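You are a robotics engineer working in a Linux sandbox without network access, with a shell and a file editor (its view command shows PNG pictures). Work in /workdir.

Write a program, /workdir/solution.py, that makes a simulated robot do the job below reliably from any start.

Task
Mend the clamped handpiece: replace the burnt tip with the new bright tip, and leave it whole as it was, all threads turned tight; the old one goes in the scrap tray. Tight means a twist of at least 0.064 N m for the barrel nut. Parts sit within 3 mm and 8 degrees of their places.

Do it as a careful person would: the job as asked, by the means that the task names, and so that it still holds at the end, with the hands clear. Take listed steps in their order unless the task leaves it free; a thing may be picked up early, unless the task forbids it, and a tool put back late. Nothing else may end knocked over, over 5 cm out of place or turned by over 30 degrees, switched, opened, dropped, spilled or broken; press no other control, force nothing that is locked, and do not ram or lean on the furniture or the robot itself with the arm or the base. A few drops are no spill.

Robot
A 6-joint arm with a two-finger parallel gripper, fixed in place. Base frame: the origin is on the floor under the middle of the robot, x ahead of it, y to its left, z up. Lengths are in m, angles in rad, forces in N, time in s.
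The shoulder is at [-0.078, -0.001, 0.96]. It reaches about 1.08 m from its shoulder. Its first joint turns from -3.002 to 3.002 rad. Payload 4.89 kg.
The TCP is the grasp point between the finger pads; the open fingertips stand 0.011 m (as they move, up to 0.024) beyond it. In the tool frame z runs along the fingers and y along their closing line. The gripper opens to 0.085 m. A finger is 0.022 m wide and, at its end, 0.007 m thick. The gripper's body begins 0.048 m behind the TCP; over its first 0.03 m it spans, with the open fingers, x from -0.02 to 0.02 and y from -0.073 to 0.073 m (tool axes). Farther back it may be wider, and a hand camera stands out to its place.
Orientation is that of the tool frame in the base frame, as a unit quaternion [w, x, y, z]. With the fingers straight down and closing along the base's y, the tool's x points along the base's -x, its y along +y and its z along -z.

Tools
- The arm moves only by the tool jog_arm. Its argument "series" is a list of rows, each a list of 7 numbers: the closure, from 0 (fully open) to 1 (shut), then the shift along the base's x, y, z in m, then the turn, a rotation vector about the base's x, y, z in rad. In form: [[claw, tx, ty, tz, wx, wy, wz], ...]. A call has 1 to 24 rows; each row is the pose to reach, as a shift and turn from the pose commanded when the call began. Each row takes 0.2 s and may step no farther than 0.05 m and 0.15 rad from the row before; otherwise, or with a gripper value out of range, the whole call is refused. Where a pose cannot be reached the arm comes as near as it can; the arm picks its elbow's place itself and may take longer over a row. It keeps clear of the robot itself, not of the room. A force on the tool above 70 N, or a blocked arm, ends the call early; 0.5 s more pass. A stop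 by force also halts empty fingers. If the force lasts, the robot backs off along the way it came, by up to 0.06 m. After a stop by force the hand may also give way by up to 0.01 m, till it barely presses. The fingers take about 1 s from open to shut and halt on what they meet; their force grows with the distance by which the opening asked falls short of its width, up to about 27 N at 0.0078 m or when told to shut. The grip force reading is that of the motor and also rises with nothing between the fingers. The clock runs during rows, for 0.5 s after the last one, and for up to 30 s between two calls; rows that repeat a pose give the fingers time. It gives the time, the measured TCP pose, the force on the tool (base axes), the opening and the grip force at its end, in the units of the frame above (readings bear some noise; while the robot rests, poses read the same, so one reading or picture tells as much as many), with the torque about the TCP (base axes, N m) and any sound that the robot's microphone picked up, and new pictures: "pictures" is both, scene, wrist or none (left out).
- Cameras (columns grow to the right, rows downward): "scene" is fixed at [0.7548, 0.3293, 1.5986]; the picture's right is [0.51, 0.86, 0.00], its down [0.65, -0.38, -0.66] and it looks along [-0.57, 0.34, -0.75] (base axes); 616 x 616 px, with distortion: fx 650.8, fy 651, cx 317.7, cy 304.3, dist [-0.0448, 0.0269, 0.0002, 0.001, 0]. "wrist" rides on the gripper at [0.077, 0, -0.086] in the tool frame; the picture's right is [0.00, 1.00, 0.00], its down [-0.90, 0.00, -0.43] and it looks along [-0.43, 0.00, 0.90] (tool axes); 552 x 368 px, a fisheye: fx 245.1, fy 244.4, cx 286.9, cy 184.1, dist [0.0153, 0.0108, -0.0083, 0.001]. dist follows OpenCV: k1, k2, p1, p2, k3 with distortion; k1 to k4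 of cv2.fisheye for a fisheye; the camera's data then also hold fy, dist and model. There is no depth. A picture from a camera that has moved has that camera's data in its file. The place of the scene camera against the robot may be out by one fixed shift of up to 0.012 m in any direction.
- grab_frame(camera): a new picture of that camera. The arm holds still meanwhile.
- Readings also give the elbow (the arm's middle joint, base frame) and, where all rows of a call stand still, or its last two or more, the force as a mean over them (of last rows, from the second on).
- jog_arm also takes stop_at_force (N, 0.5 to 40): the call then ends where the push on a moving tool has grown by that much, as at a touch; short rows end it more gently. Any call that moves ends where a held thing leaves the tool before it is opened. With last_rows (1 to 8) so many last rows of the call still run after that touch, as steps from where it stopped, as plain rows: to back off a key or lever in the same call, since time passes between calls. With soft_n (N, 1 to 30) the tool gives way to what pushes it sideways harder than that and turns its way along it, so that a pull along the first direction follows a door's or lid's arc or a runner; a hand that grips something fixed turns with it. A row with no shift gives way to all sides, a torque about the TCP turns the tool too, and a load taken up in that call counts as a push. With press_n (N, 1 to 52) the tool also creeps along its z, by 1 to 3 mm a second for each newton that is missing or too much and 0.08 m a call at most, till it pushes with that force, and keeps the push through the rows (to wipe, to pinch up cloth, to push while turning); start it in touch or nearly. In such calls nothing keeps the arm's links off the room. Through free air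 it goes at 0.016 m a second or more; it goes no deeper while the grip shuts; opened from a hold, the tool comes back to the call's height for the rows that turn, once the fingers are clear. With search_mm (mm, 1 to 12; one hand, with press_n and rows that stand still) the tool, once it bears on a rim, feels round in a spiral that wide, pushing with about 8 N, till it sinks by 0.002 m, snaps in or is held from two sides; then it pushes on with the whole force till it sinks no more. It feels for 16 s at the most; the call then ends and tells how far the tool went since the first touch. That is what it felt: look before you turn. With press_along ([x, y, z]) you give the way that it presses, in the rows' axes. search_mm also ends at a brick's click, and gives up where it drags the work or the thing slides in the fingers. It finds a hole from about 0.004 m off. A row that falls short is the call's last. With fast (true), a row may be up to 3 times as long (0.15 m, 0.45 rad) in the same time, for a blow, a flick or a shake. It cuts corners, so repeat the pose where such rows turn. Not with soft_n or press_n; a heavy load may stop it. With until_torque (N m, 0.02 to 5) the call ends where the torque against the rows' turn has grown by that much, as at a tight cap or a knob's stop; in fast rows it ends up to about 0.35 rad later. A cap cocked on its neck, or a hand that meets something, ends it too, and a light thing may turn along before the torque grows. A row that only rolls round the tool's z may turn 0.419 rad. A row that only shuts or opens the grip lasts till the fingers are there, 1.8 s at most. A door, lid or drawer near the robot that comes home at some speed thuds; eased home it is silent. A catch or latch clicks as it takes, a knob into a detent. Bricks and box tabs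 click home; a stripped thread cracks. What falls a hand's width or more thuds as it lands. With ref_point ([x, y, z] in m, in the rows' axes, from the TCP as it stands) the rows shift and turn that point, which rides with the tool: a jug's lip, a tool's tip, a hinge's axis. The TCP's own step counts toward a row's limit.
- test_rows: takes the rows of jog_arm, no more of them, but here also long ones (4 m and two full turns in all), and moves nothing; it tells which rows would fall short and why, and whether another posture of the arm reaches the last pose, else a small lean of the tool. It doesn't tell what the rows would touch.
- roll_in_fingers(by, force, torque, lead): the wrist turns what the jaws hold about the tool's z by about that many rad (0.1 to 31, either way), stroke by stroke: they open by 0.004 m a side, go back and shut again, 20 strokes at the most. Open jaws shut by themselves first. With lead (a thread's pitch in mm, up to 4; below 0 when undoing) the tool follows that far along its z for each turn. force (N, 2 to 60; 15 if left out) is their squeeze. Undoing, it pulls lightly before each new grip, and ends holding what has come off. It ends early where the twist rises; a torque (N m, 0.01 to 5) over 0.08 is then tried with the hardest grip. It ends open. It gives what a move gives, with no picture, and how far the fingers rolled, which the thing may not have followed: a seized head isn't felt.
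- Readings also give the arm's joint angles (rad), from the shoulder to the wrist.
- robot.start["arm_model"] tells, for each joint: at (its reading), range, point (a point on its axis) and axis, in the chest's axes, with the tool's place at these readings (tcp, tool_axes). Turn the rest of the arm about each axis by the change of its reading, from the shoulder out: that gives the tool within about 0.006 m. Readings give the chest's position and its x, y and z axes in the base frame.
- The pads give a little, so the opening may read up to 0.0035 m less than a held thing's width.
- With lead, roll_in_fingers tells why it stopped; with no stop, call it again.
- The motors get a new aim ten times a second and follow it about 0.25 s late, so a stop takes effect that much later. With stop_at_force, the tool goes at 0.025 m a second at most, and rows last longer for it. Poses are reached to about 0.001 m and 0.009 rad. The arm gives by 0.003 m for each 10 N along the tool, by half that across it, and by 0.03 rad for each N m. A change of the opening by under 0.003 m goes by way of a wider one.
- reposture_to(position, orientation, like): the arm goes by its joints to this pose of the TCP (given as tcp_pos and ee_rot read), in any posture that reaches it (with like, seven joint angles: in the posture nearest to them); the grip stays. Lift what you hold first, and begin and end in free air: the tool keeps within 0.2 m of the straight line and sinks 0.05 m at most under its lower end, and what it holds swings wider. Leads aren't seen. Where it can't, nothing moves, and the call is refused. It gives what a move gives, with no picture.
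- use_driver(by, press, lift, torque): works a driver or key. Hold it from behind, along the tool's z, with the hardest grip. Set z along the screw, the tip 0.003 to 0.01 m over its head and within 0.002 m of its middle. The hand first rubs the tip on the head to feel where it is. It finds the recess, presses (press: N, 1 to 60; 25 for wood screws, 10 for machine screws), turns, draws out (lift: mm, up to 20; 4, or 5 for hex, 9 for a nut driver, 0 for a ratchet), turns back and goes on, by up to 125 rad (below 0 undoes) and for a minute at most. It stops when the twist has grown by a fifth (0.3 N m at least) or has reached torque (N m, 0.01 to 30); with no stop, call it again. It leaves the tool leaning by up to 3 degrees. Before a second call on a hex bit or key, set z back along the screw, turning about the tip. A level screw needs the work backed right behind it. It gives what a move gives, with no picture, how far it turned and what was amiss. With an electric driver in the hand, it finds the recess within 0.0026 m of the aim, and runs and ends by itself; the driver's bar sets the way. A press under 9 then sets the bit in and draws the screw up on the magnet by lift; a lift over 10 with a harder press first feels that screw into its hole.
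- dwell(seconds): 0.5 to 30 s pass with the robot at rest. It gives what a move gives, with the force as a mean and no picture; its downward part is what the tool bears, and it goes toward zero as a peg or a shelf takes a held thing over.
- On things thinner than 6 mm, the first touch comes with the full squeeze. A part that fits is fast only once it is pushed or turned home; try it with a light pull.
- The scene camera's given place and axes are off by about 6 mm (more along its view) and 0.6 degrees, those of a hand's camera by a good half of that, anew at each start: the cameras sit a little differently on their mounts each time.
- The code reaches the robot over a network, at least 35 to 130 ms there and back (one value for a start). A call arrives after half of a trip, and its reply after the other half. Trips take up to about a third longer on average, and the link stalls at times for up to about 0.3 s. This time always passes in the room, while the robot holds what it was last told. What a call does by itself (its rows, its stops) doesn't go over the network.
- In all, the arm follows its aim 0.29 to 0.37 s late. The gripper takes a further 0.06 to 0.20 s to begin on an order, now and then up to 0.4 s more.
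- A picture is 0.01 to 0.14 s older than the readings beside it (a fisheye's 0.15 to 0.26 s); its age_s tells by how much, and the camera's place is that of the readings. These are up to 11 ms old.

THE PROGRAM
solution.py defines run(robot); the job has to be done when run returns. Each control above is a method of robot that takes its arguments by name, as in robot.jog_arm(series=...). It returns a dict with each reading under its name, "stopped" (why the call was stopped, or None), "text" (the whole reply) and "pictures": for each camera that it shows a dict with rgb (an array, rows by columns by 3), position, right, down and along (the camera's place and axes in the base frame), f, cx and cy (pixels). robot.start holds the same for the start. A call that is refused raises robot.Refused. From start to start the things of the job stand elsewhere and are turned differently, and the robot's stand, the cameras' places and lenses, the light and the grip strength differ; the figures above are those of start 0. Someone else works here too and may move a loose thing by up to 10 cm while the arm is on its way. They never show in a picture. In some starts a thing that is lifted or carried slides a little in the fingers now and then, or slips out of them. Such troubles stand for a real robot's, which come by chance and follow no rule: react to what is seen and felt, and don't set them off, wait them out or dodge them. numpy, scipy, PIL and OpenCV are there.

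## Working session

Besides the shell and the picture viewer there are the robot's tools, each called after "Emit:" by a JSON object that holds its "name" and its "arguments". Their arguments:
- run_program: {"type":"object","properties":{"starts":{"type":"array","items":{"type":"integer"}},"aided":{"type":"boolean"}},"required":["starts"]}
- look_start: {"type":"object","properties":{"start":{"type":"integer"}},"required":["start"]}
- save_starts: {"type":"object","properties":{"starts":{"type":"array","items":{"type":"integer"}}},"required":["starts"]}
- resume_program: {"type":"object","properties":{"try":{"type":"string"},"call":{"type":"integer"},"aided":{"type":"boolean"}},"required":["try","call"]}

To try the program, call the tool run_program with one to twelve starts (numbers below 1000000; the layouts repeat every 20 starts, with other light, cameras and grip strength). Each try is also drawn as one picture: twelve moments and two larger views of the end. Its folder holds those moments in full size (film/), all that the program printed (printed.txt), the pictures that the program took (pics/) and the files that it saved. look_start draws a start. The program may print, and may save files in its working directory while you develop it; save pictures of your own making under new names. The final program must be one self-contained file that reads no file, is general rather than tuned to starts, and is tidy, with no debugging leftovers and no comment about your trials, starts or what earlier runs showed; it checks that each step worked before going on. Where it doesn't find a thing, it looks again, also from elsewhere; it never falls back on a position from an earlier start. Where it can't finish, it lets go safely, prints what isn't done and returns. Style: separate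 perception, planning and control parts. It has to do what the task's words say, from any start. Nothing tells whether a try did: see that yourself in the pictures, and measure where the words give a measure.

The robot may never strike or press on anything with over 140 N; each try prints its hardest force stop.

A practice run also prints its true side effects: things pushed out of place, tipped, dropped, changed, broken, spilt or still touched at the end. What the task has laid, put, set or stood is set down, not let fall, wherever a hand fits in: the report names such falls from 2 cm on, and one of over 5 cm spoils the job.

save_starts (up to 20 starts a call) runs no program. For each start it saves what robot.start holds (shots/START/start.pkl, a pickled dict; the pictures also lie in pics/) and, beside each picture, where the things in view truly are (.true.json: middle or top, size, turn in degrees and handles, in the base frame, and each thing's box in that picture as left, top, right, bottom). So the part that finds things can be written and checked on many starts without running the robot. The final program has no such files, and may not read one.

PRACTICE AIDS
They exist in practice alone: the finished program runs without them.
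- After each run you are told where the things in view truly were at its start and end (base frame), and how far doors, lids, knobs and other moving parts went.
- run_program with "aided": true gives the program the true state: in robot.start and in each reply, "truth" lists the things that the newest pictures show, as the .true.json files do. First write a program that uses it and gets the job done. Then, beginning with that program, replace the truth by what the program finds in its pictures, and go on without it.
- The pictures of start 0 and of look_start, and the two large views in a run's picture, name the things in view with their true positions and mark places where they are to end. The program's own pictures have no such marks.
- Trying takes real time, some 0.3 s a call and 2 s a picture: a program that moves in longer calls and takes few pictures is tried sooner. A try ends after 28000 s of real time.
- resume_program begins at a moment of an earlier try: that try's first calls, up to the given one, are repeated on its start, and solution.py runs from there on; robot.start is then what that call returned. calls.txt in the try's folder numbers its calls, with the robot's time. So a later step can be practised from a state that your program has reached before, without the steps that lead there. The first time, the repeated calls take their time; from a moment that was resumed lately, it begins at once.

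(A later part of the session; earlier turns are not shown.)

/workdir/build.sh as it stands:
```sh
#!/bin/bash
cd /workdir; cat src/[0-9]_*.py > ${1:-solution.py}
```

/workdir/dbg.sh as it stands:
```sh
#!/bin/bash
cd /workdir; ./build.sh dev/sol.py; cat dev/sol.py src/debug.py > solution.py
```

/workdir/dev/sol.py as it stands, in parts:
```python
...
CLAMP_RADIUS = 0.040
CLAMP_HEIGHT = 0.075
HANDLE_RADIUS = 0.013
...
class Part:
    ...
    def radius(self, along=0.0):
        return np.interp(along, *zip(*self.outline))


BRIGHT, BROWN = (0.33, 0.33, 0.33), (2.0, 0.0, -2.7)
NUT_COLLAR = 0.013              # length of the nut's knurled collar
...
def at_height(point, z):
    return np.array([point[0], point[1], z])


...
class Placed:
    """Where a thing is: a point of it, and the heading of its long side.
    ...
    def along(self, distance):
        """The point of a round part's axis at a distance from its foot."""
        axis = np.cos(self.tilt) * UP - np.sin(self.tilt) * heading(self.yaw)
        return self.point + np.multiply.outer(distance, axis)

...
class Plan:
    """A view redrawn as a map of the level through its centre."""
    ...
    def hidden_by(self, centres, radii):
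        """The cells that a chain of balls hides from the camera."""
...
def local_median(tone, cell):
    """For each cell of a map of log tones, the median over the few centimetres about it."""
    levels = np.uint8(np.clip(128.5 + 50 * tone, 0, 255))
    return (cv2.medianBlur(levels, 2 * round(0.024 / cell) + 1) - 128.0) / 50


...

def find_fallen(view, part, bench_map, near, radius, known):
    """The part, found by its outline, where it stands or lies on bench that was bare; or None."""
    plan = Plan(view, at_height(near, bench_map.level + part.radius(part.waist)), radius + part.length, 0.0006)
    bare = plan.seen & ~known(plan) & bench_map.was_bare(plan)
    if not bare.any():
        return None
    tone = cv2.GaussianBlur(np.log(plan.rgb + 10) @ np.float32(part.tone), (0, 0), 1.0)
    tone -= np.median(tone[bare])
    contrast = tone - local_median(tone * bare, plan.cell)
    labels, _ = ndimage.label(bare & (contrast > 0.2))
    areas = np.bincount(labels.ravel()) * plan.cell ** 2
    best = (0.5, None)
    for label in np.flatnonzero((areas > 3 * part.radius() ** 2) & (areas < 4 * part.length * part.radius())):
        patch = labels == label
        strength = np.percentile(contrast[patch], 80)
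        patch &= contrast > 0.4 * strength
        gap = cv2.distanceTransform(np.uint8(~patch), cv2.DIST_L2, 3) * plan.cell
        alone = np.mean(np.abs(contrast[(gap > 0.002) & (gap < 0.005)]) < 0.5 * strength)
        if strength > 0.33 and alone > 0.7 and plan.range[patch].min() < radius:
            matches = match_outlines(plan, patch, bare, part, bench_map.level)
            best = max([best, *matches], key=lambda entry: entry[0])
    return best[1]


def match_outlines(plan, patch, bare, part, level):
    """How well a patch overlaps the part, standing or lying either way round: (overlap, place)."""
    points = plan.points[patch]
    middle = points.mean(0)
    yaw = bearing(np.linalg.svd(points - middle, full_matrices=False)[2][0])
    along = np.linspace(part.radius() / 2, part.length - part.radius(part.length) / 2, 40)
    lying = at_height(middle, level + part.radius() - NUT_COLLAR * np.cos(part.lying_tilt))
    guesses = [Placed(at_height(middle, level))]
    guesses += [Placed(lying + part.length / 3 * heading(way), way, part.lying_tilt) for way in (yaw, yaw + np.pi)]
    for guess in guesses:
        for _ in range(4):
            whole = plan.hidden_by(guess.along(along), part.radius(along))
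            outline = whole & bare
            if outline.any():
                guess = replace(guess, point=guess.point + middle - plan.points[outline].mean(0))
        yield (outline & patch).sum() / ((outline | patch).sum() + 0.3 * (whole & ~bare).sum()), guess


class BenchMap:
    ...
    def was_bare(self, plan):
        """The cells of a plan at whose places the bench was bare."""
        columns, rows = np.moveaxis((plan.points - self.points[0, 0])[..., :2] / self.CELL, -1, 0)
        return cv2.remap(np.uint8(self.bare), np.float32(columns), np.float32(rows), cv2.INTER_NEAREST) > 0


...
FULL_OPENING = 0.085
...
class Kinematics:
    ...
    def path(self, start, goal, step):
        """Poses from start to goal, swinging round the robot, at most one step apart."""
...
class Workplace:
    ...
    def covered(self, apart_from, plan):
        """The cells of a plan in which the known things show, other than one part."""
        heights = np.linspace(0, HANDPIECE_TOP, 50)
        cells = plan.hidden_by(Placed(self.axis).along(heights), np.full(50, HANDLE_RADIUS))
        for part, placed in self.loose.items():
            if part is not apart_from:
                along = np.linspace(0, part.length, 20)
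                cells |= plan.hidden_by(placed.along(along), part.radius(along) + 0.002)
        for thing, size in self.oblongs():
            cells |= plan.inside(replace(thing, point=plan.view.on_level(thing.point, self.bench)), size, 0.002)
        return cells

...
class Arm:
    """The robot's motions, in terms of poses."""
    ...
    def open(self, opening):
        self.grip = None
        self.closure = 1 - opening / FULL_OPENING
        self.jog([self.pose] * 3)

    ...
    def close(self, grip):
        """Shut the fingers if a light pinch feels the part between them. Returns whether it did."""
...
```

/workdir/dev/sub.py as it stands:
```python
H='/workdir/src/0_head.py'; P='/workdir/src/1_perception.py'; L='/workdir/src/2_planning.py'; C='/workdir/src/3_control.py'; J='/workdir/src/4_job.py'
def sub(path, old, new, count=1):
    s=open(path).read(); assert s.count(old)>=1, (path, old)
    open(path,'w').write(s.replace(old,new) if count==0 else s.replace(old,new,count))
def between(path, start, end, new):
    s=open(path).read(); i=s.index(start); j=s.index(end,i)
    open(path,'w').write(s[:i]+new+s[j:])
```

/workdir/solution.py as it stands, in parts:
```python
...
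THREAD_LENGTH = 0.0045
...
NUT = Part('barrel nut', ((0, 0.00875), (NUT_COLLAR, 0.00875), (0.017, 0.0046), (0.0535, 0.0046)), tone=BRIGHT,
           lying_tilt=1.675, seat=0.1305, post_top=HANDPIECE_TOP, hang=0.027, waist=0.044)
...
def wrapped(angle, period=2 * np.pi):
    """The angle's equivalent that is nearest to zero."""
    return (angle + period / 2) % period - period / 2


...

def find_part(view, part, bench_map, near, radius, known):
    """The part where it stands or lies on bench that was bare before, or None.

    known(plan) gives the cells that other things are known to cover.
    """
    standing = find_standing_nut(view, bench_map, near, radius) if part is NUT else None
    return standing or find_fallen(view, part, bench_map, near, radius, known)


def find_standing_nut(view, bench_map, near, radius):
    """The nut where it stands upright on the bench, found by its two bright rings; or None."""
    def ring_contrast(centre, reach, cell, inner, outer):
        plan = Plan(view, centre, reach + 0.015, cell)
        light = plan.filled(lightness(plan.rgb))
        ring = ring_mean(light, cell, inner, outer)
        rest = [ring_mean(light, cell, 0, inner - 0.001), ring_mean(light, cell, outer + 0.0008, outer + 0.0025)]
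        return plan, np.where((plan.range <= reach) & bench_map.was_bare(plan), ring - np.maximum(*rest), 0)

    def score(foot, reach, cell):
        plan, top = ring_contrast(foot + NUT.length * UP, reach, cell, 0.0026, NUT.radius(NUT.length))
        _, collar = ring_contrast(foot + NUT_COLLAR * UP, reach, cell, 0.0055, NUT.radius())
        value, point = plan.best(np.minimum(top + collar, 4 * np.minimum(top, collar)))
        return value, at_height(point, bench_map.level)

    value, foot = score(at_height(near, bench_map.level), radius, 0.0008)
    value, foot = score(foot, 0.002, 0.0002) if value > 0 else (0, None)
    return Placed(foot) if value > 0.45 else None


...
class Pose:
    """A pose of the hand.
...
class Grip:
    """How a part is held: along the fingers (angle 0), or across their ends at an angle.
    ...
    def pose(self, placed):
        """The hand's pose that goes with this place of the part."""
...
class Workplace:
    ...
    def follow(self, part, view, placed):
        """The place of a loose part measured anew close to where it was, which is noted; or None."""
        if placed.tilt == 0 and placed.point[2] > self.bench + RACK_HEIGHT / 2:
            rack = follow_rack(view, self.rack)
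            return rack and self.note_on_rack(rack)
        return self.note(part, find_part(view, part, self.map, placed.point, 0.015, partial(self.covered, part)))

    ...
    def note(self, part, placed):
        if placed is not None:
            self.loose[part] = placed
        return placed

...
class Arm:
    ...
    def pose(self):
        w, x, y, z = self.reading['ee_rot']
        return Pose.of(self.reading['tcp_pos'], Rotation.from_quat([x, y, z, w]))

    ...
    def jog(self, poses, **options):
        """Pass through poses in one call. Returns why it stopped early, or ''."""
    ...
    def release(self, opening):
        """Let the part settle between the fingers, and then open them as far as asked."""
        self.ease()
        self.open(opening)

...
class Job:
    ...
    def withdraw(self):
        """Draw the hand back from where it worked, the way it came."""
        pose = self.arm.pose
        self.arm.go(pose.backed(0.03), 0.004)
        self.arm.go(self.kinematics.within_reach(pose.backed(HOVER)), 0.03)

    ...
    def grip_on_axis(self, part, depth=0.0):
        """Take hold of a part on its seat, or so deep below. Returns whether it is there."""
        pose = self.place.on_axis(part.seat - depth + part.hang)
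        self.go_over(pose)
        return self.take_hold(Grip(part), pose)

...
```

View /tmp/m.png

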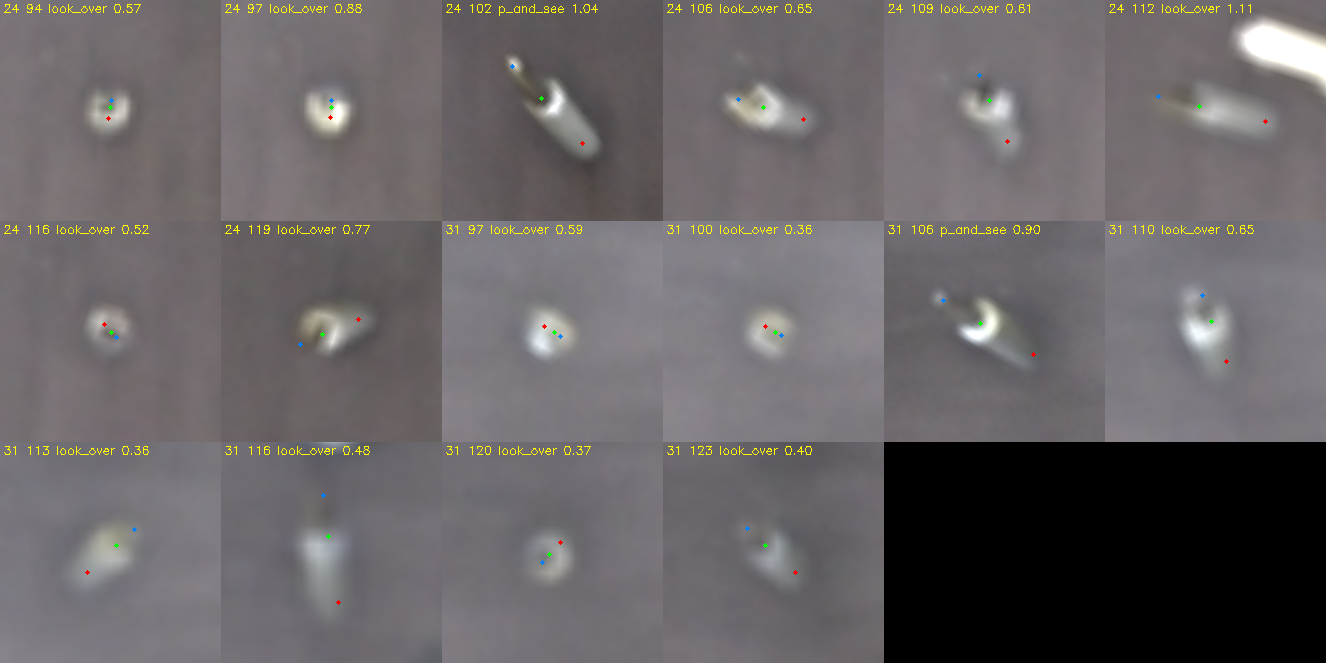

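```bash
cd /workdir && python - <<'E'
import sys; sys.path.insert(0,'dev')
from sub import *
sub(H,"BRIGHT, BROWN = (0.33, 0.33, 0.33), (2.0, 0.0, -2.7)","BRIGHT, BROWN = (0.5, 0.5, 0.5), (2.0, 0.0, -2.7)")
between(P,"def find_fallen(","def match_outlines(",'''def find_fallen(view, part, bench_map, near, radius, known):
    """The part, found by its outline, where it stands or lies on bench that was bare; or None."""
    plan = Plan(view, at_height(near, bench_map.level + part.radius(part.waist)), radius + part.length, 0.0006)
    unknown = plan.seen & ~known(plan)
    bare = unknown & bench_map.was_bare(plan)
    if not bare.any():
        return None
    tone = cv2.GaussianBlur(np.log(plan.rgb + 10) @ np.float32(part.tone), (0, 0), 1.0)
    tone -= np.median(tone[bare])
    contrast = tone - local_median(tone * bare, plan.cell)
    labels, _ = ndimage.label(unknown & (contrast > 0.2))
    areas, bare_areas = (np.bincount(labels.ravel(), mask.ravel()) * plan.cell ** 2 for mask in (unknown, bare))
    likely = (bare_areas > 0.6 * areas) & (areas > 2.5 * part.radius() ** 2) & (areas < 5 * part.length * part.radius())
    best = (0.5, None)
    for label in np.flatnonzero(likely):
        patch = bare & (labels == label)
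        strength = np.percentile(contrast[patch], 80)
        patch = ndimage.binary_fill_holes(patch & (contrast > 0.33 * strength))
        gap = cv2.distanceTransform(np.uint8(~patch), cv2.DIST_L2, 3) * plan.cell
        alone = np.mean(np.abs(contrast[(gap > 0.002) & (gap < 0.005)]) < 0.5 * strength)
        if strength > 0.33 and alone > 0.7 and plan.range[patch].min() < radius:
            matches = match_outlines(plan, patch, bare, part, bench_map.level)
            best = max([best, *matches], key=lambda entry: entry[0])
    return best[1]


''')
sub(L,'''        cells = plan.hidden_by(Placed(self.axis).along(heights), np.full(50, HANDLE_RADIUS))
''','''        radii = np.where(heights < CLAMP_HEIGHT - 0.015, CLAMP_RADIUS - 0.005, HANDLE_RADIUS)
        cells = plan.hidden_by(Placed(self.axis).along(heights), radii)
''')
E
./build.sh dev/sol.py; time OMP_NUM_THREADS=1 python dev/t_fall3.py runs/022_* runs/025_*
```

```text
barrel nut standing {'ok': 81, 'MISS': 3, 'BAD': 3, 'FALSE': 0, 'hid': 40} (array([0., 0., 0.]), array([0.9, 1.5, 2.8]))
barrel nut lying {'ok': 30, 'MISS': 0, 'BAD': 0, 'FALSE': 0, 'hid': 3} (array([64. , 65.9, 70.5]), array([1.7, 2.6, 3.2]))
   absent 0 false 0 []
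bright tip standing {'ok': 12, 'MISS': 2, 'BAD': 1, 'FALSE': 0, 'hid': 1} (array([52. , 56.3, 67.5]), array([0.9, 2.3, 2.4]))
bright tip lying {'ok': 62, 'MISS': 17, 'BAD': 4, 'FALSE': 0, 'hid': 16} (array([66. , 78. , 87.5]), array([0.8, 1.8, 2.8]))
   absent 137 false 1 [45. 45. 47. 47. 49. 49. 49. 58.]
burnt tip standing {'ok': 74, 'MISS': 4, 'BAD': 1, 'FALSE': 1, 'hid': 16} (array([68., 83., 89.]), array([0.8, 1.3, 2.3]))
burnt tip lying {'ok': 121, 'MISS': 19, 'BAD': 7, 'FALSE': 0, 'hid': 62} (array([60., 66., 74.]), array([1.6, 2.4, 3.1]))
   absent 47 false 1 [ 0.  0.  0.  0.  0.  0. 29. 65.]
64
real	7m24.168s
user	10m13.757s
sys	2m20.508s
```

View /tmp/m.png

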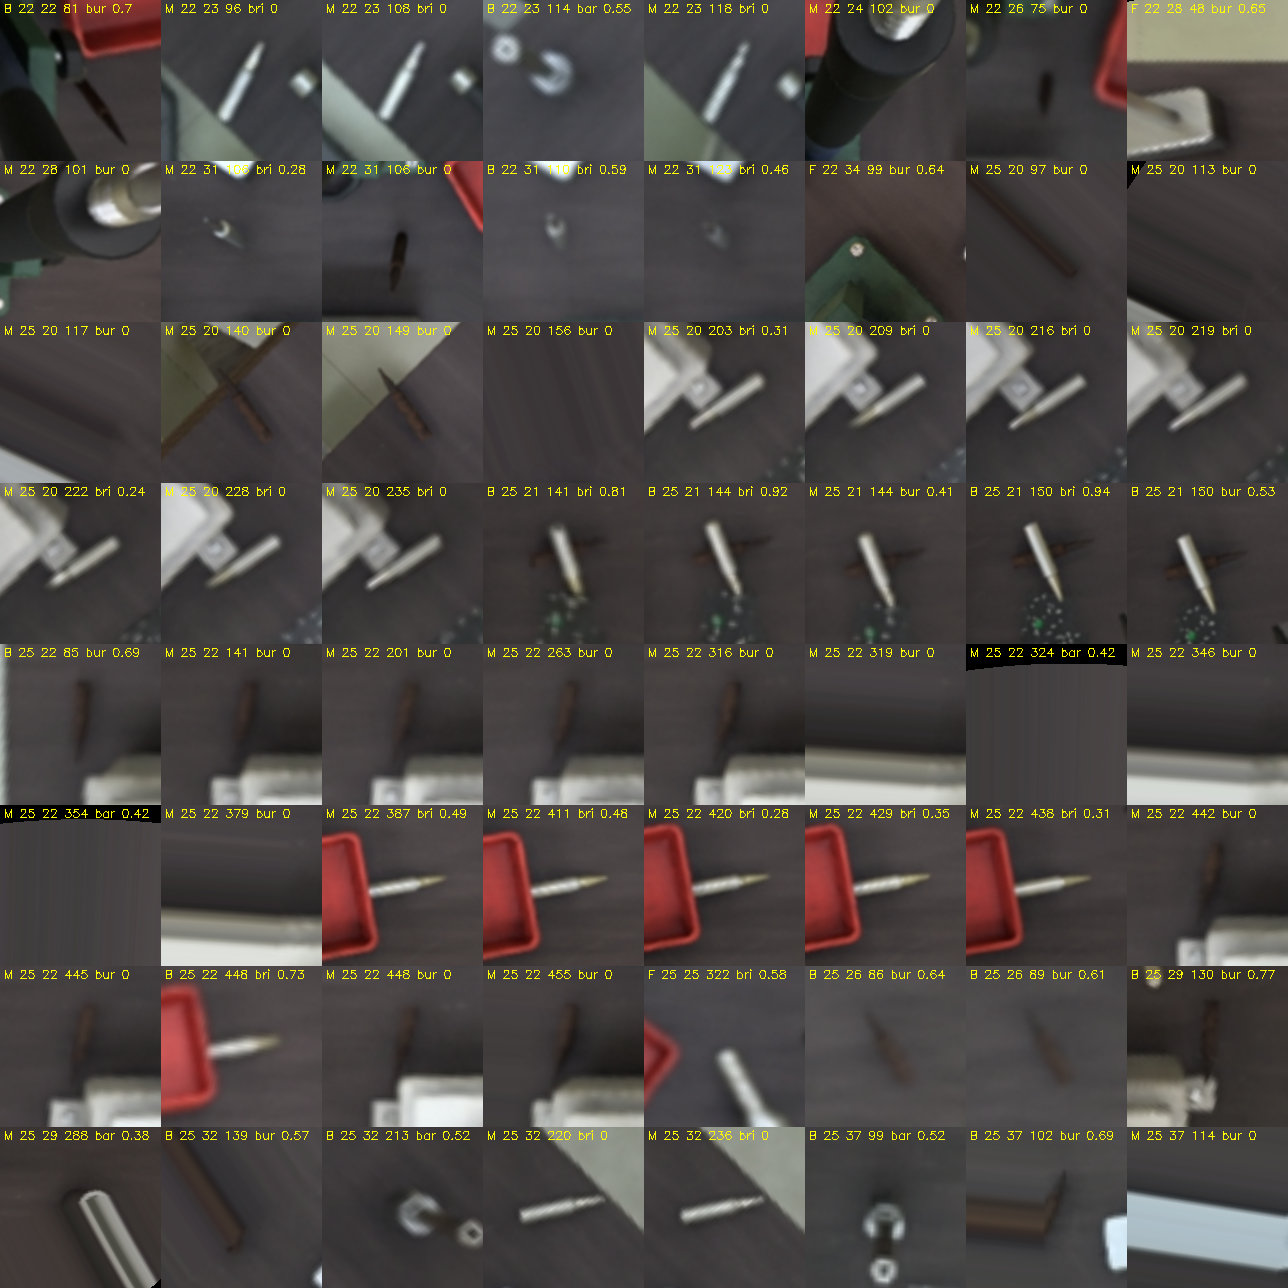

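```bash
cd /workdir && python - <<'E'
import sys; sys.path.insert(0,'dev')
from sub import *
between(P,"    labels, _ = ndimage.label(unknown & (contrast > 0.2))","def match_outlines(",'''    labels, _ = ndimage.label(bare & (contrast > 0.2))
    areas = np.bincount(labels.ravel()) * plan.cell ** 2
    best = (0.5, None)
    for label in np.flatnonzero((areas > 2.5 * part.radius() ** 2) & (areas < 5 * part.length * part.radius())):
        patch = labels == label
        strength = np.percentile(contrast[patch], 80)
        gap = cv2.distanceTransform(np.uint8(~patch), cv2.DIST_L2, 3) * plan.cell
        alone = np.mean(np.abs(contrast[(gap > 0.002) & (gap < 0.005)]) < 0.5 * strength)
        if strength < 0.33 or alone < 0.7 or plan.range[patch].min() > radius:
            continue
        runs_on = np.any(unknown & ~bare & (gap < 0.001) & (contrast > 0.5 * strength))
        for share in (0.4, 0.2):
            shape = ndimage.binary_fill_holes(patch & (contrast > share * strength))
            for overlap, placed in match_outlines(plan, shape, bare, part, bench_map.level):
                best = max(best, (overlap - 0.15 * runs_on, placed), key=lambda entry: entry[0])
    return best[1]


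''')
E
./build.sh dev/sol.py; (OMP_NUM_THREADS=1 python dev/t_fall3.py runs/022_* runs/025_* > /tmp/fall.txt 2>&1 &) ; sleep 560; cat /tmp/fall.txt
```

```text
barrel nut standing {'ok': 81, 'MISS': 3, 'BAD': 3, 'FALSE': 1, 'hid': 39} (array([0., 0., 0.]), array([0.9, 1.5, 2.9]))
barrel nut lying {'ok': 30, 'MISS': 0, 'BAD': 0, 'FALSE': 0, 'hid': 3} (array([74. , 75. , 79.5]), array([1.6, 2.7, 3.2]))
   absent 0 false 0 []
bright tip standing {'ok': 12, 'MISS': 2, 'BAD': 1, 'FALSE': 0, 'hid': 1} (array([52. , 56.4, 67.5]), array([1. , 2.3, 2.3]))
bright tip lying {'ok': 84, 'MISS': 4, 'BAD': 4, 'FALSE': 0, 'hid': 7} (array([70. , 79.6, 88. ]), array([0.9, 2. , 2.8]))
   absent 137 false 7 [56. 58. 59. 63. 64. 64. 67. 86.]
burnt tip standing {'ok': 75, 'MISS': 5, 'BAD': 0, 'FALSE': 0, 'hid': 16} (array([69., 84., 91.]), array([0.8, 1.2, 2.5]))
burnt tip lying {'ok': 134, 'MISS': 12, 'BAD': 8, 'FALSE': 1, 'hid': 54} (array([53., 67., 76.]), array([1.7, 2.6, 3.4]))
   absent 47 false 1 [ 0.  0. 26. 29. 32. 50. 57. 65.]
52
```

View /tmp/m.png

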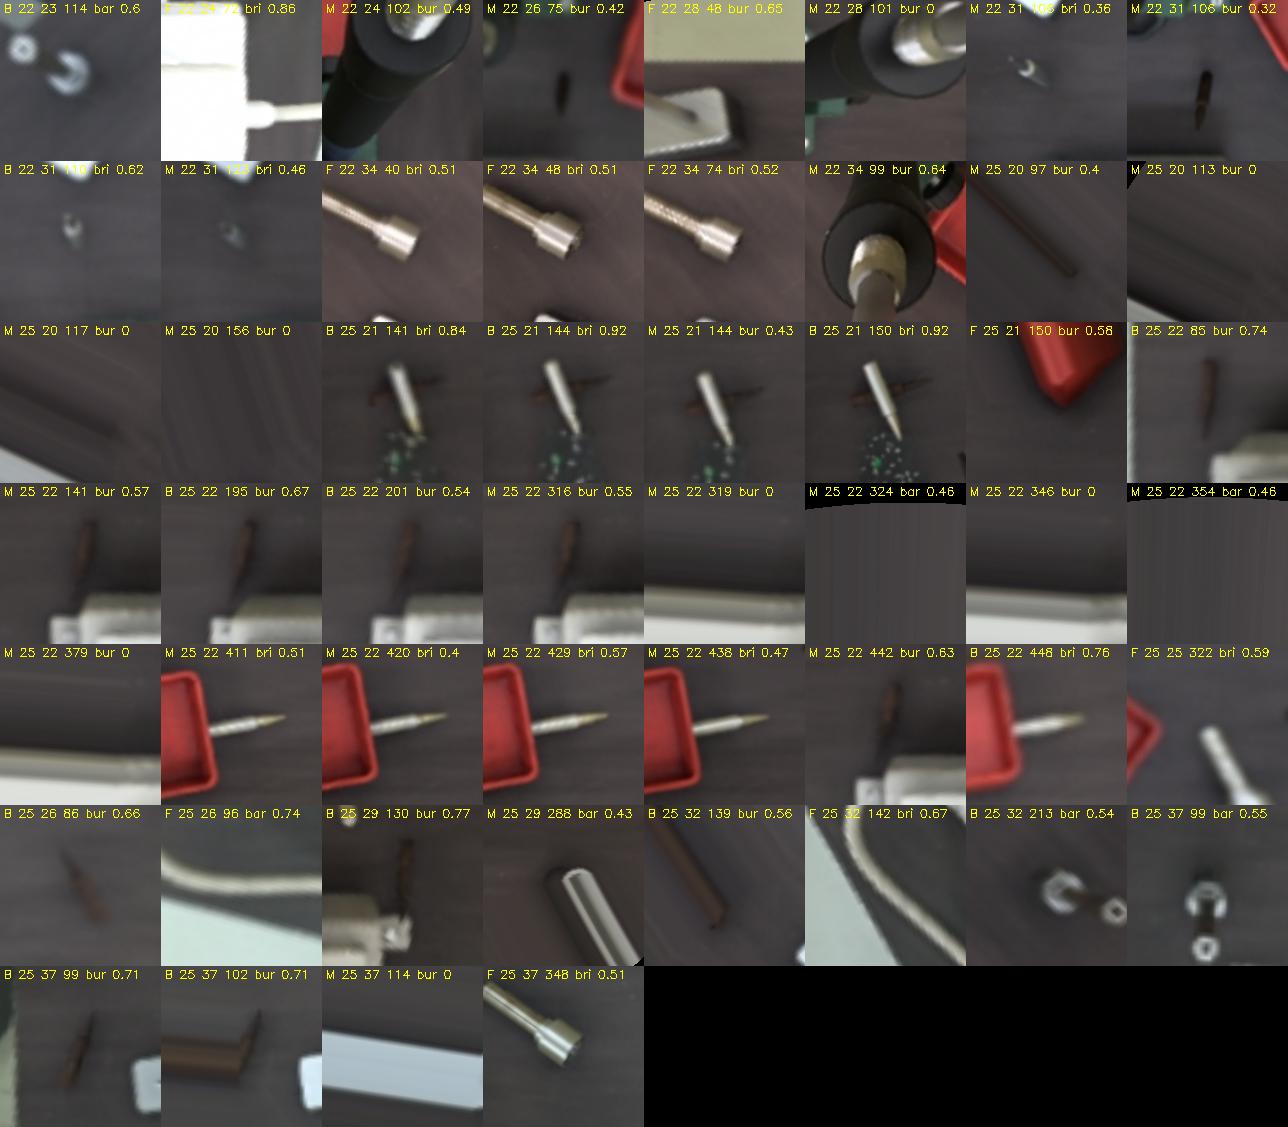

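```bash
cd /workdir && python - <<'E'
import sys; sys.path.insert(0,'dev')
from sub import *
between(P,"def find_part(","def find_standing_nut(","")
sub(P,'''def find_fallen(view, part, bench_map, near, radius, known):
    """The part, found by its outline, where it stands or lies on bench that was bare; or None."""
''','''def find_part(view, part, bench_map, near, radius, known, least_overlap=0.5):
    """The part where it stands or lies on bench that was bare before, or None.

    known(plan) gives the cells that other things are known to cover.
    """
    standing = find_standing_nut(view, bench_map, near, radius) if part is NUT else None
    if standing is not None:
        return standing
''')
sub(P,"    best = (0.5, None)\n    for label","    best = (least_overlap, None)\n    for label")
sub(L,"        return self.note(part, find_part(view, part, self.map, placed.point, 0.015, partial(self.covered, part)))",
"        known = partial(self.covered, part)\n        return self.note(part, find_part(view, part, self.map, placed.point, 0.015, known, least_overlap=0.33))")
E
cat > dev/breakaway.py <<'E'

# ---- breakaway measurement (development only) ----
_put = Job.put_nut_back
def _put_and_measure(self):
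    _put(self)
    arm = self.arm
    for tq in (0.065, 0.08, 0.095, 0.11, 0.13, 0.16):
        if not self.grip_on_axis(NUT, THREAD_LENGTH):
            print('no nut'); return
        start = arm.pose; before = arm.reading['torque']
        stop = arm.jog([Pose(start.point, start.yaw + 0.01 * k) for k in range(1, 23)], until_torque=tq)
        r = arm.robot.dwell(seconds=1.0); arm.reading = r
        print('undo with', tq, '| turned', round(wrapped(arm.pose.yaw - start.yaw), 3), '| torque', before, r['torque'], '|', stop[:70])
        arm.release(Grip(NUT).opening); self.withdraw()
        if not stop: break
Job.put_nut_back = _put_and_measure
E
./dbg.sh; cat dev/breakaway.py >> solution.py; python -m py_compile solution.py; grep -h "tighten_nut" runs/023_start2[013]/trace.txt | cut -c1-420
```

```text
171 put_nut_back>tighten_nut>roll {'by': 31, 'force': 20, 'lead': 0.75, 'torque': 0.11} t581.5 p[0.4101, 0.6795, 0.9171] F[-0.14, 0.04, 0.09] w0.0263 j7 2.621 fingers rolled: 18.326 strokes: 7
172 put_nut_back>tighten_nut>recentre>settle {'stop_at_force': 10} t586.4 p[0.4095, 0.6793, 0.9161] F[0.6, 0.6, -0.4] w0.0263 j7 0.005 
173 put_nut_back>tighten_nut>recentre>settle {'stop_at_force': 10} t587.4 p[0.4103, 0.6778, 0.9164] F[-0.1, 0.4, -0.1] w0.0263 j7 0.002 
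174 put_nut_back>tighten_nut>recentre>settle {'stop_at_force': 10} t588.3 p[0.4097, 0.6792, 0.9164] F[-0.5, -0.1, 1.1] w0.0263 j7 0.0 
175 put_nut_back>tighten_nut>recentre>settle {'stop_at_force': 10} t589.2 p[0.4106, 0.6791, 0.9153] F[0.2, -0.5, 0.7] w0.0263 j7 -0.007 
176 put_nut_back>tighten_nut>recentre>settle {'stop_at_force': 10} t590.1 p[0.4102, 0.678, 0.9165] F[0.5, -0.2, 0.2] w0.0263 j7 -0.002 
177 put_nut_back>tighten_nut>recentre>settle {'stop_at_force': 10} t591.0 p[0.4096, 0.679, 0.9161] F[-0.2, 0.6, 0.1] w0.0263 j7 0.003 
178 put_nut_back>tighten_nut>recentre>settle {'stop_at_force': 10} t592.0 p[0.4107, 0.6787, 0.9162] F[0.6, 0.1, -0.6] w0.0263 j7 0.002 
179 put_nut_back>tighten_nut>roll {'by': 31, 'force': 20, 'lead': 0.75, 'torque': 0.11} t655.4 p[0.4098, 0.6788, 0.9147] F[-0.07, -0.38, -0.07] w0.0272 j7 2.618 fingers rolled: 18.326 strokes: 7
180 put_nut_back>tighten_nut>recentre>settle {'stop_at_force': 10} t660.4 p[0.4097, 0.6791, 0.9139] F[0.1, -0.3, -0.2] w0.0272 j7 0.0 
181 put_nut_back>tighten_nut>recentre>settle {'stop_at_force': 10} t661.3 p[0.4108, 0.679, 0.9139] F[-0.3, -0.1, 0.0] w0.0272 j7 0.0 
182 put_nut_back>tighten_nut>recentre>settle {'stop_at_force': 10} t662.2 p[0.4093, 0.6782, 0.9139] F[0.2, 0.8, 0.4] w0.0272 j7 0.0 
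183 put_nut_back>tighten_nut>recentre>settle {'stop_at_force': 10} t663.2 p[0.4107, 0.6789, 0.9139] F[0.4, -0.5, 0.0] w0.0272 j7 0.0 
184 put_nut_back>tighten_nut>recentre>settle {'stop_at_force': 10} t664.1 p[0.4094, 0.6791, 0.9138] F[0.0, 0.3, 0.1] w0.0272 j7 -0.003 
185 put_nut_back>tighten_nut>recentre>settle {'stop_at_force': 10} t665.0 p[0.4105, 0.6781, 0.914] F[0.3, 0.1, -0.5] w0.0272 j7 0.0 
186 put_nut_back>tighten_nut>recentre>settle {'stop_at_force': 10} t665.9 p[0.4108, 0.679, 0.9137] F[-0.1, 0.2, 0.1] w0.0272 j7 0.0 
187 put_nut_back>tighten_nut>recentre>settle {'stop_at_force': 10} t666.8 p[0.4094, 0.6782, 0.9151] F[-0.4, -0.3, 0.8] w0.0272 j7 0.0 
188 put_nut_back>tighten_nut>roll {'by': 31, 'force': 20, 'lead': 0.75, 'torque': 0.11} t683.1 p[0.4105, 0.6786, 0.9146] F[0.02, -0.27, 0.11] w0.0269 j7 1.604 fingers rolled: 1.169 strokes: 3 stopped: the twist at the wrist rose to the torque asked for
171 put_nut_back>tighten_nut>roll {'by': 31, 'force': 20, 'lead': 0.75, 'torque': 0.11} t552.1 p[0.5701, 0.1902, 0.9174] F[-0.03, 0.37, 0.0] w0.0265 j7 2.621 fingers rolled: 18.326 strokes: 7
172 put_nut_back>tighten_nut>recentre>settle {'stop_at_force': 10} t557.0 p[0.5706, 0.1896, 0.9162] F[0.1, 0.2, -0.7] w0.0265 j7 -0.002 
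173 put_nut_back>tighten_nut>recentre>settle {'stop_at_force': 10} t557.9 p[0.5697, 0.1889, 0.9158] F[0.1, 0.9, 0.2] w0.0265 j7 0.002 
174 put_nut_back>tighten_nut>roll {'by': 31, 'force': 20, 'lead': 0.75, 'torque': 0.11} t621.0 p[0.5701, 0.1896, 0.9144] F[-0.02, -0.04, -0.05] w0.0269 j7 2.621 fingers rolled: 18.326 strokes: 7
175 put_nut_back>tighten_nut>recentre>settle {'stop_at_force': 10} t625.8 p[0.5703, 0.1896, 0.9131] F[0.8, -0.7, -0.2] w0.0269 j7 0.0 
176 put_nut_back>tighten_nut>roll {'by': 31, 'force': 20, 'lead': 0.75, 'torque': 0.11} t640.8 p[0.5701, 0.1901, 0.9131] F[0.0, 0.03, 0.05] w0.0267 j7 0.087 fingers rolled: 0.681 strokes: 2 stopped: the twist at the wrist rose to the torque asked for
155 put_nut_back>tighten_nut>roll {'by': 31, 'force': 20, 'lead': 0.75, 'torque': 0.11} t542.4 p[0.6078, -0.3392, 0.9174] F[0.06, -0.11, 0.06] w0.0265 j7 2.611 fingers rolled: 18.326 strokes: 7
156 put_nut_back>tighten_nut>recentre>settle {'stop_at_force': 10} t547.4 p[0.6086, -0.3397, 0.9153] F[-1.1, 0.4, -0.1] w0.0265 j7 0.0 
157 put_nut_back>tighten_nut>roll {'by': 31, 'force': 20, 'lead': 0.75, 'torque': 0.11} t611.6 p[0.6083, -0.3395, 0.9131] F[-0.24, 0.26, 0.09] w0.0273 j7 2.616 fingers rolled: 18.326 strokes: 7
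158 put_nut_back>tighten_nut>recentre>settle {'stop_at_force': 10} t616.5 p[0.6091, -0.3399, 0.913] F[0.6, -0.1, 0.2] w0.0273 j7 0.007 
159 put_nut_back>tighten_nut>recentre>settle {'stop_at_force': 10} t617.5 p[0.6083, -0.339, 0.9127] F[-0.7, 0.2, 0.1] w0.0273 j7 -0.003 
160 put_nut_back>tighten_nut>roll {'by': 31, 'force': 20, 'lead': 0.75, 'torque': 0.11} t633.0 p[0.6081, -0.3395, 0.9128] F[-0.01, -0.04, -0.17] w0.0266 j7 1.604 fingers rolled: 1.169 strokes: 3 stopped: the twist at the wrist rose to the torque asked for
```

Emit:
{"name": "run_program", "arguments": {"starts": [20,35,38], "aided": true}}

```text
start 20: the program ran to its end; ended at 756 s after 246 calls; force stops 0; side effects: none; picture: runs/026_start20/film.png
truly, at the start (base frame, m): bright tip middle [0.438, 0.602, 0.79], turned 58.0 degrees; barrel nut middle [0.41, 0.679, 0.913], turned 45.0 degrees; burnt tip middle [0.41, 0.679, 0.931], turned 45.0 degrees; scrap top [0.538, 0.646, 0.764], turned 114.0 degrees
truly, at the end (base frame, m): bright tip middle [0.41, 0.679, 0.931], turned 149.0 degrees; barrel nut middle [0.41, 0.679, 0.913], turned -7.0 degrees; burnt tip middle [0.533, 0.648, 0.767], turned -55.0 degrees; scrap top [0.538, 0.645, 0.764], turned 114.0 degrees; charger plug middle [0.286, 0.774, 0.802], turned -135.0 degrees; tip rack middle [0.426, 0.584, 0.77], turned 58.0 degrees; scrap tray middle [0.538, 0.645, 0.769], turned 114.0 degrees; dead board middle [0.396, 0.849, 0.761], turned -129.0 degrees; donor board middle [0.445, 0.898, 0.761], turned -132.0 degrees; charger cord middle [0.304, 0.945, 0.78]; phone cell middle [0.53, 0.969, 0.763], turned -139.0 degrees
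undo with 0.065 | turned 0.01 | torque [-0.01, 0.0, 0.11] [-0.02, -0.03, 0.08] | stopped in row 3: the torque grew by the amount asked; the commanded p
undo with 0.08 | turned 0.025 | torque [0.02, -0.01, 0.12] [0.01, 0.01, 0.04] | stopped in row 4: the torque grew by the amount asked; the commanded p
undo with 0.095 | turned 0.029 | torque [0.03, 0.04, 0.03] [0.01, -0.01, 0.0] | stopped in row 5: the torque grew by the amount asked; the commanded p
undo with 0.11 | turned 0.22 | torque [-0.01, -0.03, 0.02] [0.0, 0.04, -0.08] | 
Done: the bright tip is fitted, the nut is tight and the burnt tip is in the tray.

start 35: the program ran to its end; ended at 779 s after 255 calls; force stops 0; side effects: none; picture: runs/026_start35/film.png
truly, at the start (base frame, m): bright tip middle [0.443, 0.589, 0.79], turned 45.0 degrees; barrel nut middle [0.41, 0.679, 0.913], turned 45.0 degrees; burnt tip middle [0.41, 0.679, 0.931], turned 45.0 degrees; scrap top [0.53, 0.626, 0.764], turned -71.0 degrees; charger plug middle [0.286, 0.774, 0.802], turned -135.0 degrees
truly, at the end (base frame, m): bright tip middle [0.41, 0.679, 0.931], turned 119.0 degrees; barrel nut middle [0.41, 0.679, 0.913], turned 173.0 degrees; burnt tip middle [0.528, 0.627, 0.767], turned -96.0 degrees; scrap top [0.529, 0.626, 0.764], turned -71.0 degrees; charger plug middle [0.286, 0.774, 0.802], turned -135.0 degrees; tip rack middle [0.427, 0.574, 0.77], turned 45.0 degrees; scrap tray middle [0.529, 0.626, 0.769], turned -71.0 degrees; dead board middle [0.396, 0.849, 0.761], turned -129.0 degrees; donor board middle [0.445, 0.898, 0.761], turned -132.0 degrees; charger cord middle [0.304, 0.945, 0.78]; white usb-a plug middle [0.415, 0.982, 0.764], turned -162.0 degrees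; phone cell middle [0.53, 0.969, 0.763], turned -139.0 degrees
undo with 0.065 | turned 0.059 | torque [0.01, -0.03, 0.08] [-0.02, -0.02, 0.02] | stopped in row 7: the torque grew by the amount asked; the commanded p
undo with 0.08 | turned 0.089 | torque [-0.01, 0.03, 0.09] [0.02, 0.01, 0.0] | stopped in row 10: the torque grew by the amount asked; the commanded 
undo with 0.095 | turned 0.065 | torque [0.0, -0.02, 0.11] [-0.03, -0.04, -0.02] | stopped in row 8: the torque grew by the amount asked; the commanded p
undo with 0.11 | turned 0.086 | torque [-0.03, -0.04, 0.06] [0.0, 0.0, -0.02] | stopped in row 11: the torque grew by the amount asked; the commanded 
undo with 0.13 | turned 0.216 | torque [-0.04, 0.0, 0.03] [-0.01, -0.03, -0.02] | 
Done: the bright tip is fitted, the nut is tight and the burnt tip is in the tray.

start 38: the program ran to its end; ended at 791 s after 269 calls; force stops 0; side effects: none; picture: runs/026_start38/film.png
truly, at the start (base frame, m): bright tip middle [0.326, 0.681, 0.79], turned -94.0 degrees; barrel nut middle [0.44, 0.68, 0.913], turned -90.0 degrees; burnt tip middle [0.44, 0.68, 0.931], turned -90.0 degrees; scrap top [0.445, 0.589, 0.764], turned 146.0 degrees; parts tray middle [0.565, 0.18, 0.766], turned 92.0 degrees; brass wool middle [0.585, 0.03, 0.776], turned 90.0 degrees; brown usb plug middle [0.67, 0.129, 0.77], turned 92.0 degrees; tip cleaner cup middle [0.585, 0.03, 0.772], turned 90.0 degrees; phone cell middle [0.565, 0.32, 0.763], turned 86.0 degrees; solder spool middle [0.733, 0.157, 0.784], turned 34.0 degrees
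truly, at the end (base frame, m): barrel nut middle [0.44, 0.68, 0.913], turned -9.0 degrees; burnt tip middle [0.442, 0.594, 0.767], turned -9.0 degrees; scrap top [0.444, 0.589, 0.764], turned 146.0 degrees; charger plug middle [0.595, 0.7, 0.802], turned 90.0 degrees; scrap tray middle [0.444, 0.589, 0.769], turned 146.0 degrees; tip rack middle [0.327, 0.703, 0.77], turned -95.0 degrees; dead board middle [0.57, 0.57, 0.761], turned 96.0 degrees; donor board middle [0.57, 0.5, 0.761], turned 93.0 degrees; charger cord middle [0.703, 0.567, 0.78]; white usb-a plug middle [0.651, 0.462, 0.764], turned 64.0 degrees; phone cell middle [0.56, 0.39, 0.763], turned 86.0 degrees
undo with 0.065 | turned 0.036 | torque [0.03, -0.01, 0.06] [0.01, -0.01, 0.05] | stopped in row 5: the torque grew by the amount asked; the commanded p
undo with 0.08 | turned 0.042 | torque [0.0, -0.02, 0.09] [0.0, 0.01, 0.07] | stopped in row 6: the torque grew by the amount asked; the commanded p
undo with 0.095 | turned 0.058 | torque [-0.02, -0.02, 0.11] [-0.02, 0.04, 0.0] | stopped in row 7: the torque grew by the amount asked; the commanded p
undo with 0.11 | turned 0.211 | torque [-0.02, -0.02, 0.07] [0.01, 0.03, -0.09] | 
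Done: the bright tip is fitted, the nut is tight and the burnt tip is in the tray.
```

```bash
cd /workdir && for s in 20 35 38; do grep -n "put_nut_back\|_put_and" runs/026_start$s/trace.txt | grep -A4 "rose to" | cut -c1-150; done; ./build.sh dev/sol.py; cat dev/sol.py > solution.py; cat >> solution.py <<'E'

def run(robot):
    arm = Arm.__new__(Arm); arm.robot = robot; arm.reading = robot.start; arm.grip = None
    arm.closure = 1 - arm.width / FULL_OPENING
    def tz(n=12):
        v = []
        for _ in range(n):
            arm.reading = robot.dwell(seconds=0.5); v.append(arm.reading['torque'][2])
        return f'{np.mean(v):.3f} +- {np.std(v) / np.sqrt(n):.3f}'
    print('open', tz(), arm.width)
    print(arm.reading['text'][-400:])
    arm.close(Grip(NUT)); print('shut', tz(), arm.width)
    y0 = arm.pose.yaw
    for k in range(14):
        arm.reading = robot.jog_arm(series=[[1, 0, 0, 0, 0, 0, 0.015]] * 2)
        print(round(wrapped(arm.pose.yaw - y0), 3), tz())
    arm.grip = None; arm.open(0.04); print('open', tz())
E
```

```text
183:183 _put_and_measure>put_nut_back>tighten_nut>roll {'by': 31, 'force': 20, 'lead': 0.75, 'torque': 0.11} t642.5 p[0.4104, 0.6789, 0.9121] F[0.01, 
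184:184 _put_and_measure>put_nut_back>open  t644.0 p[0.4104, 0.6789, 0.9121] F[0.03, 0.18, -0.02] w0.0396 j7 -0.405 g0.1 
185:185 _put_and_measure>put_nut_back>withdraw  t646.3 p[0.4104, 0.6788, 0.9422] F[0.3, -0.7, 0.4] w0.0401 j7 -0.405 g0.1 
186:186 _put_and_measure>put_nut_back>withdraw  t647.6 p[0.4113, 0.6786, 1.0118] F[0.4, 0.1, 0.3] w0.0399 j7 -0.407 g0.1 
187:187 _put_and_measure>grip_on_axis>go_over>rise  t648.5 p[0.4103, 0.6789, 1.0374] F[-0.8, 0.0, -0.7] w0.0399 j7 -0.405 g0.1 
174:174 _put_and_measure>put_nut_back>tighten_nut>roll {'by': 31, 'force': 20, 'lead': 0.75, 'torque': 0.11} t629.1 p[0.4096, 0.679, 0.9128] F[-0.02, 
175:175 _put_and_measure>put_nut_back>open  t630.8 p[0.4096, 0.679, 0.9128] F[0.17, -0.2, 0.06] w0.0401 j7 1.489 g0.0 
176:176 _put_and_measure>put_nut_back>withdraw  t633.1 p[0.4098, 0.6791, 0.9433] F[-0.9, -0.7, -0.3] w0.0401 j7 1.489 g0.1 
177:177 _put_and_measure>put_nut_back>withdraw  t634.4 p[0.4095, 0.6791, 1.0123] F[-0.3, 0.4, -0.6] w0.0401 j7 1.489 g0.0 
178:178 _put_and_measure>grip_on_axis>go_over>rise  t635.3 p[0.4094, 0.6789, 1.0376] F[-1.1, 0.1, -0.5] w0.0401 j7 1.489 g0.0 
196:196 _put_and_measure>put_nut_back>tighten_nut>roll {'by': 31, 'force': 20, 'lead': 0.75, 'torque': 0.11} t664.8 p[0.44, 0.6804, 0.9141] F[0.05, -0
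197:197 _put_and_measure>put_nut_back>open  t666.5 p[0.44, 0.6804, 0.9141] F[-0.19, -0.13, 0.01] w0.0397 j7 0.096 g0.0 
198:198 _put_and_measure>put_nut_back>withdraw  t668.8 p[0.4399, 0.6802, 0.9445] F[0.4, -0.7, -0.6] w0.0397 j7 0.096 g0.0 
199:199 _put_and_measure>put_nut_back>withdraw  t670.1 p[0.4397, 0.6805, 1.013] F[0.6, -0.8, -0.1] w0.0397 j7 0.096 g0.1 
200:200 _put_and_measure>grip_on_axis>go_over>rise  t671.0 p[0.4398, 0.6804, 1.0373] F[0.2, 0.3, -0.8] w0.0397 j7 0.096 g0.0 
```

Emit:
{"name": "resume_program", "arguments": {"try": "026_start38", "call": 197, "aided": true}}

```text
start 38: the program ran to its end; ended at 915 s after 222 calls; force stops 0; side effects: none; picture: runs/027_start38/film.png
truly, at the start (base frame, m): bright tip middle [0.326, 0.681, 0.79], turned -94.0 degrees; barrel nut middle [0.44, 0.68, 0.913], turned -90.0 degrees; burnt tip middle [0.44, 0.68, 0.931], turned -90.0 degrees; scrap top [0.445, 0.589, 0.764], turned 146.0 degrees; parts tray middle [0.565, 0.18, 0.766], turned 92.0 degrees; brass wool middle [0.585, 0.03, 0.776], turned 90.0 degrees; brown usb plug middle [0.67, 0.129, 0.77], turned 92.0 degrees; tip cleaner cup middle [0.585, 0.03, 0.772], turned 90.0 degrees; phone cell middle [0.565, 0.32, 0.763], turned 86.0 degrees; solder spool middle [0.733, 0.157, 0.784], turned 34.0 degrees
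truly, at the end (base frame, m): bright tip middle [0.44, 0.68, 0.931], turned -102.0 degrees; barrel nut middle [0.44, 0.68, 0.913], turned -12.0 degrees; burnt tip middle [0.446, 0.596, 0.767], turned -5.0 degrees; scrap top [0.445, 0.59, 0.764], turned 146.0 degrees; scrap tray middle [0.445, 0.59, 0.769], turned 146.0 degrees; charger plug middle [0.595, 0.7, 0.802], turned 90.0 degrees; tip rack middle [0.327, 0.703, 0.77], turned -94.0 degrees; dead board middle [0.57, 0.57, 0.761], turned 96.0 degrees; donor board middle [0.57, 0.5, 0.761], turned 93.0 degrees; charger cord middle [0.703, 0.567, 0.78]; white usb-a plug middle [0.651, 0.462, 0.764], turned 64.0 degrees; phone cell middle [0.56, 0.39, 0.763], turned 86.0 degrees; cleaning rag middle [0.702, 0.426, 0.764]; phone cell middle [0.565, 0.32, 0.763], turned 86.0 degrees; wire offcut middle [0.705, 0.377, 0.764], turned 90.0 degrees; wire offcut middle [0.739, 0.388, 0.762], turned 90.0 degrees
open -0.005 +- 0.005 0.04
680.5
tcp_pos: [0.4392, 0.6802, 0.9137]
ee_rot: [0.007, -0.38, 0.925, -0.005]
wrist_force: [0.0, 0.2, -0.6]
mean force: [0.2, -0.16, -0.02]
torque: [0.01, 0.0, 0.0]
gripper_width: 0.04
finger_force: 0.0
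joint angles: [0.894, 0.754, 0.0, 1.114, 1.874, 1.585, 0.113]
elbow: [0.2366, 0.2306, 1.2687]
chest position: [-0.0, -0.0001, 0.9601]
chest axes: [[1.0, 0.0, 0.0], [0.0, 1.0, 0.0], [0.0, 0.0, 1.0]]
shut 0.022 +- 0.005 0.0179
0.006 -0.057 +- 0.007
0.024 -0.053 +- 0.007
0.039 -0.038 +- 0.006
0.052 0.016 +- 0.006
0.07 -0.032 +- 0.007
0.085 -0.019 +- 0.006
0.103 -0.007 +- 0.008
0.109 0.002 +- 0.007
0.132 0.016 +- 0.007
0.148 0.020 +- 0.010
0.156 0.027 +- 0.005
0.175 0.020 +- 0.007
0.192 0.113 +- 0.010
0.206 0.066 +- 0.011
open 0.005 +- 0.005
```

```bash
cd /workdir && cat dev/sol.py > solution.py; cat >> solution.py <<'E'

def run(robot):
    arm = Arm.__new__(Arm); arm.robot = robot; arm.reading = robot.start; arm.grip = None
    arm.closure = 1 - arm.width / FULL_OPENING
    def tz(n=10):
        v = []
        for _ in range(n):
            arm.reading = robot.dwell(seconds=0.5); v.append(arm.reading['torque'])
        T = robot.grab_frame(camera='scene').get('truth') or []
        nut = [t for t in T if t['name'] == 'barrel nut']
        return f"{np.mean(v, 0).round(3)} F {arm.reading['mean force']} w {arm.width} nut {[(t['yaw'], t['centre'][2]) for t in nut]}"
    print('open', tz())
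    arm.close(Grip(NUT)); print('shut', tz())
    y0 = arm.pose.yaw
    for k in range(16):
        arm.reading = robot.jog_arm(series=[[1, 0, 0, 0, 0, 0, -0.012]] * 2)
        t = tz(); print(round(wrapped(arm.pose.yaw - y0), 3), t)
        if arm.reading['torque'][2] > 0.26: break
    arm.grip = None; arm.open(0.04); print('open', tz())
E
```

```text
(no output)
```

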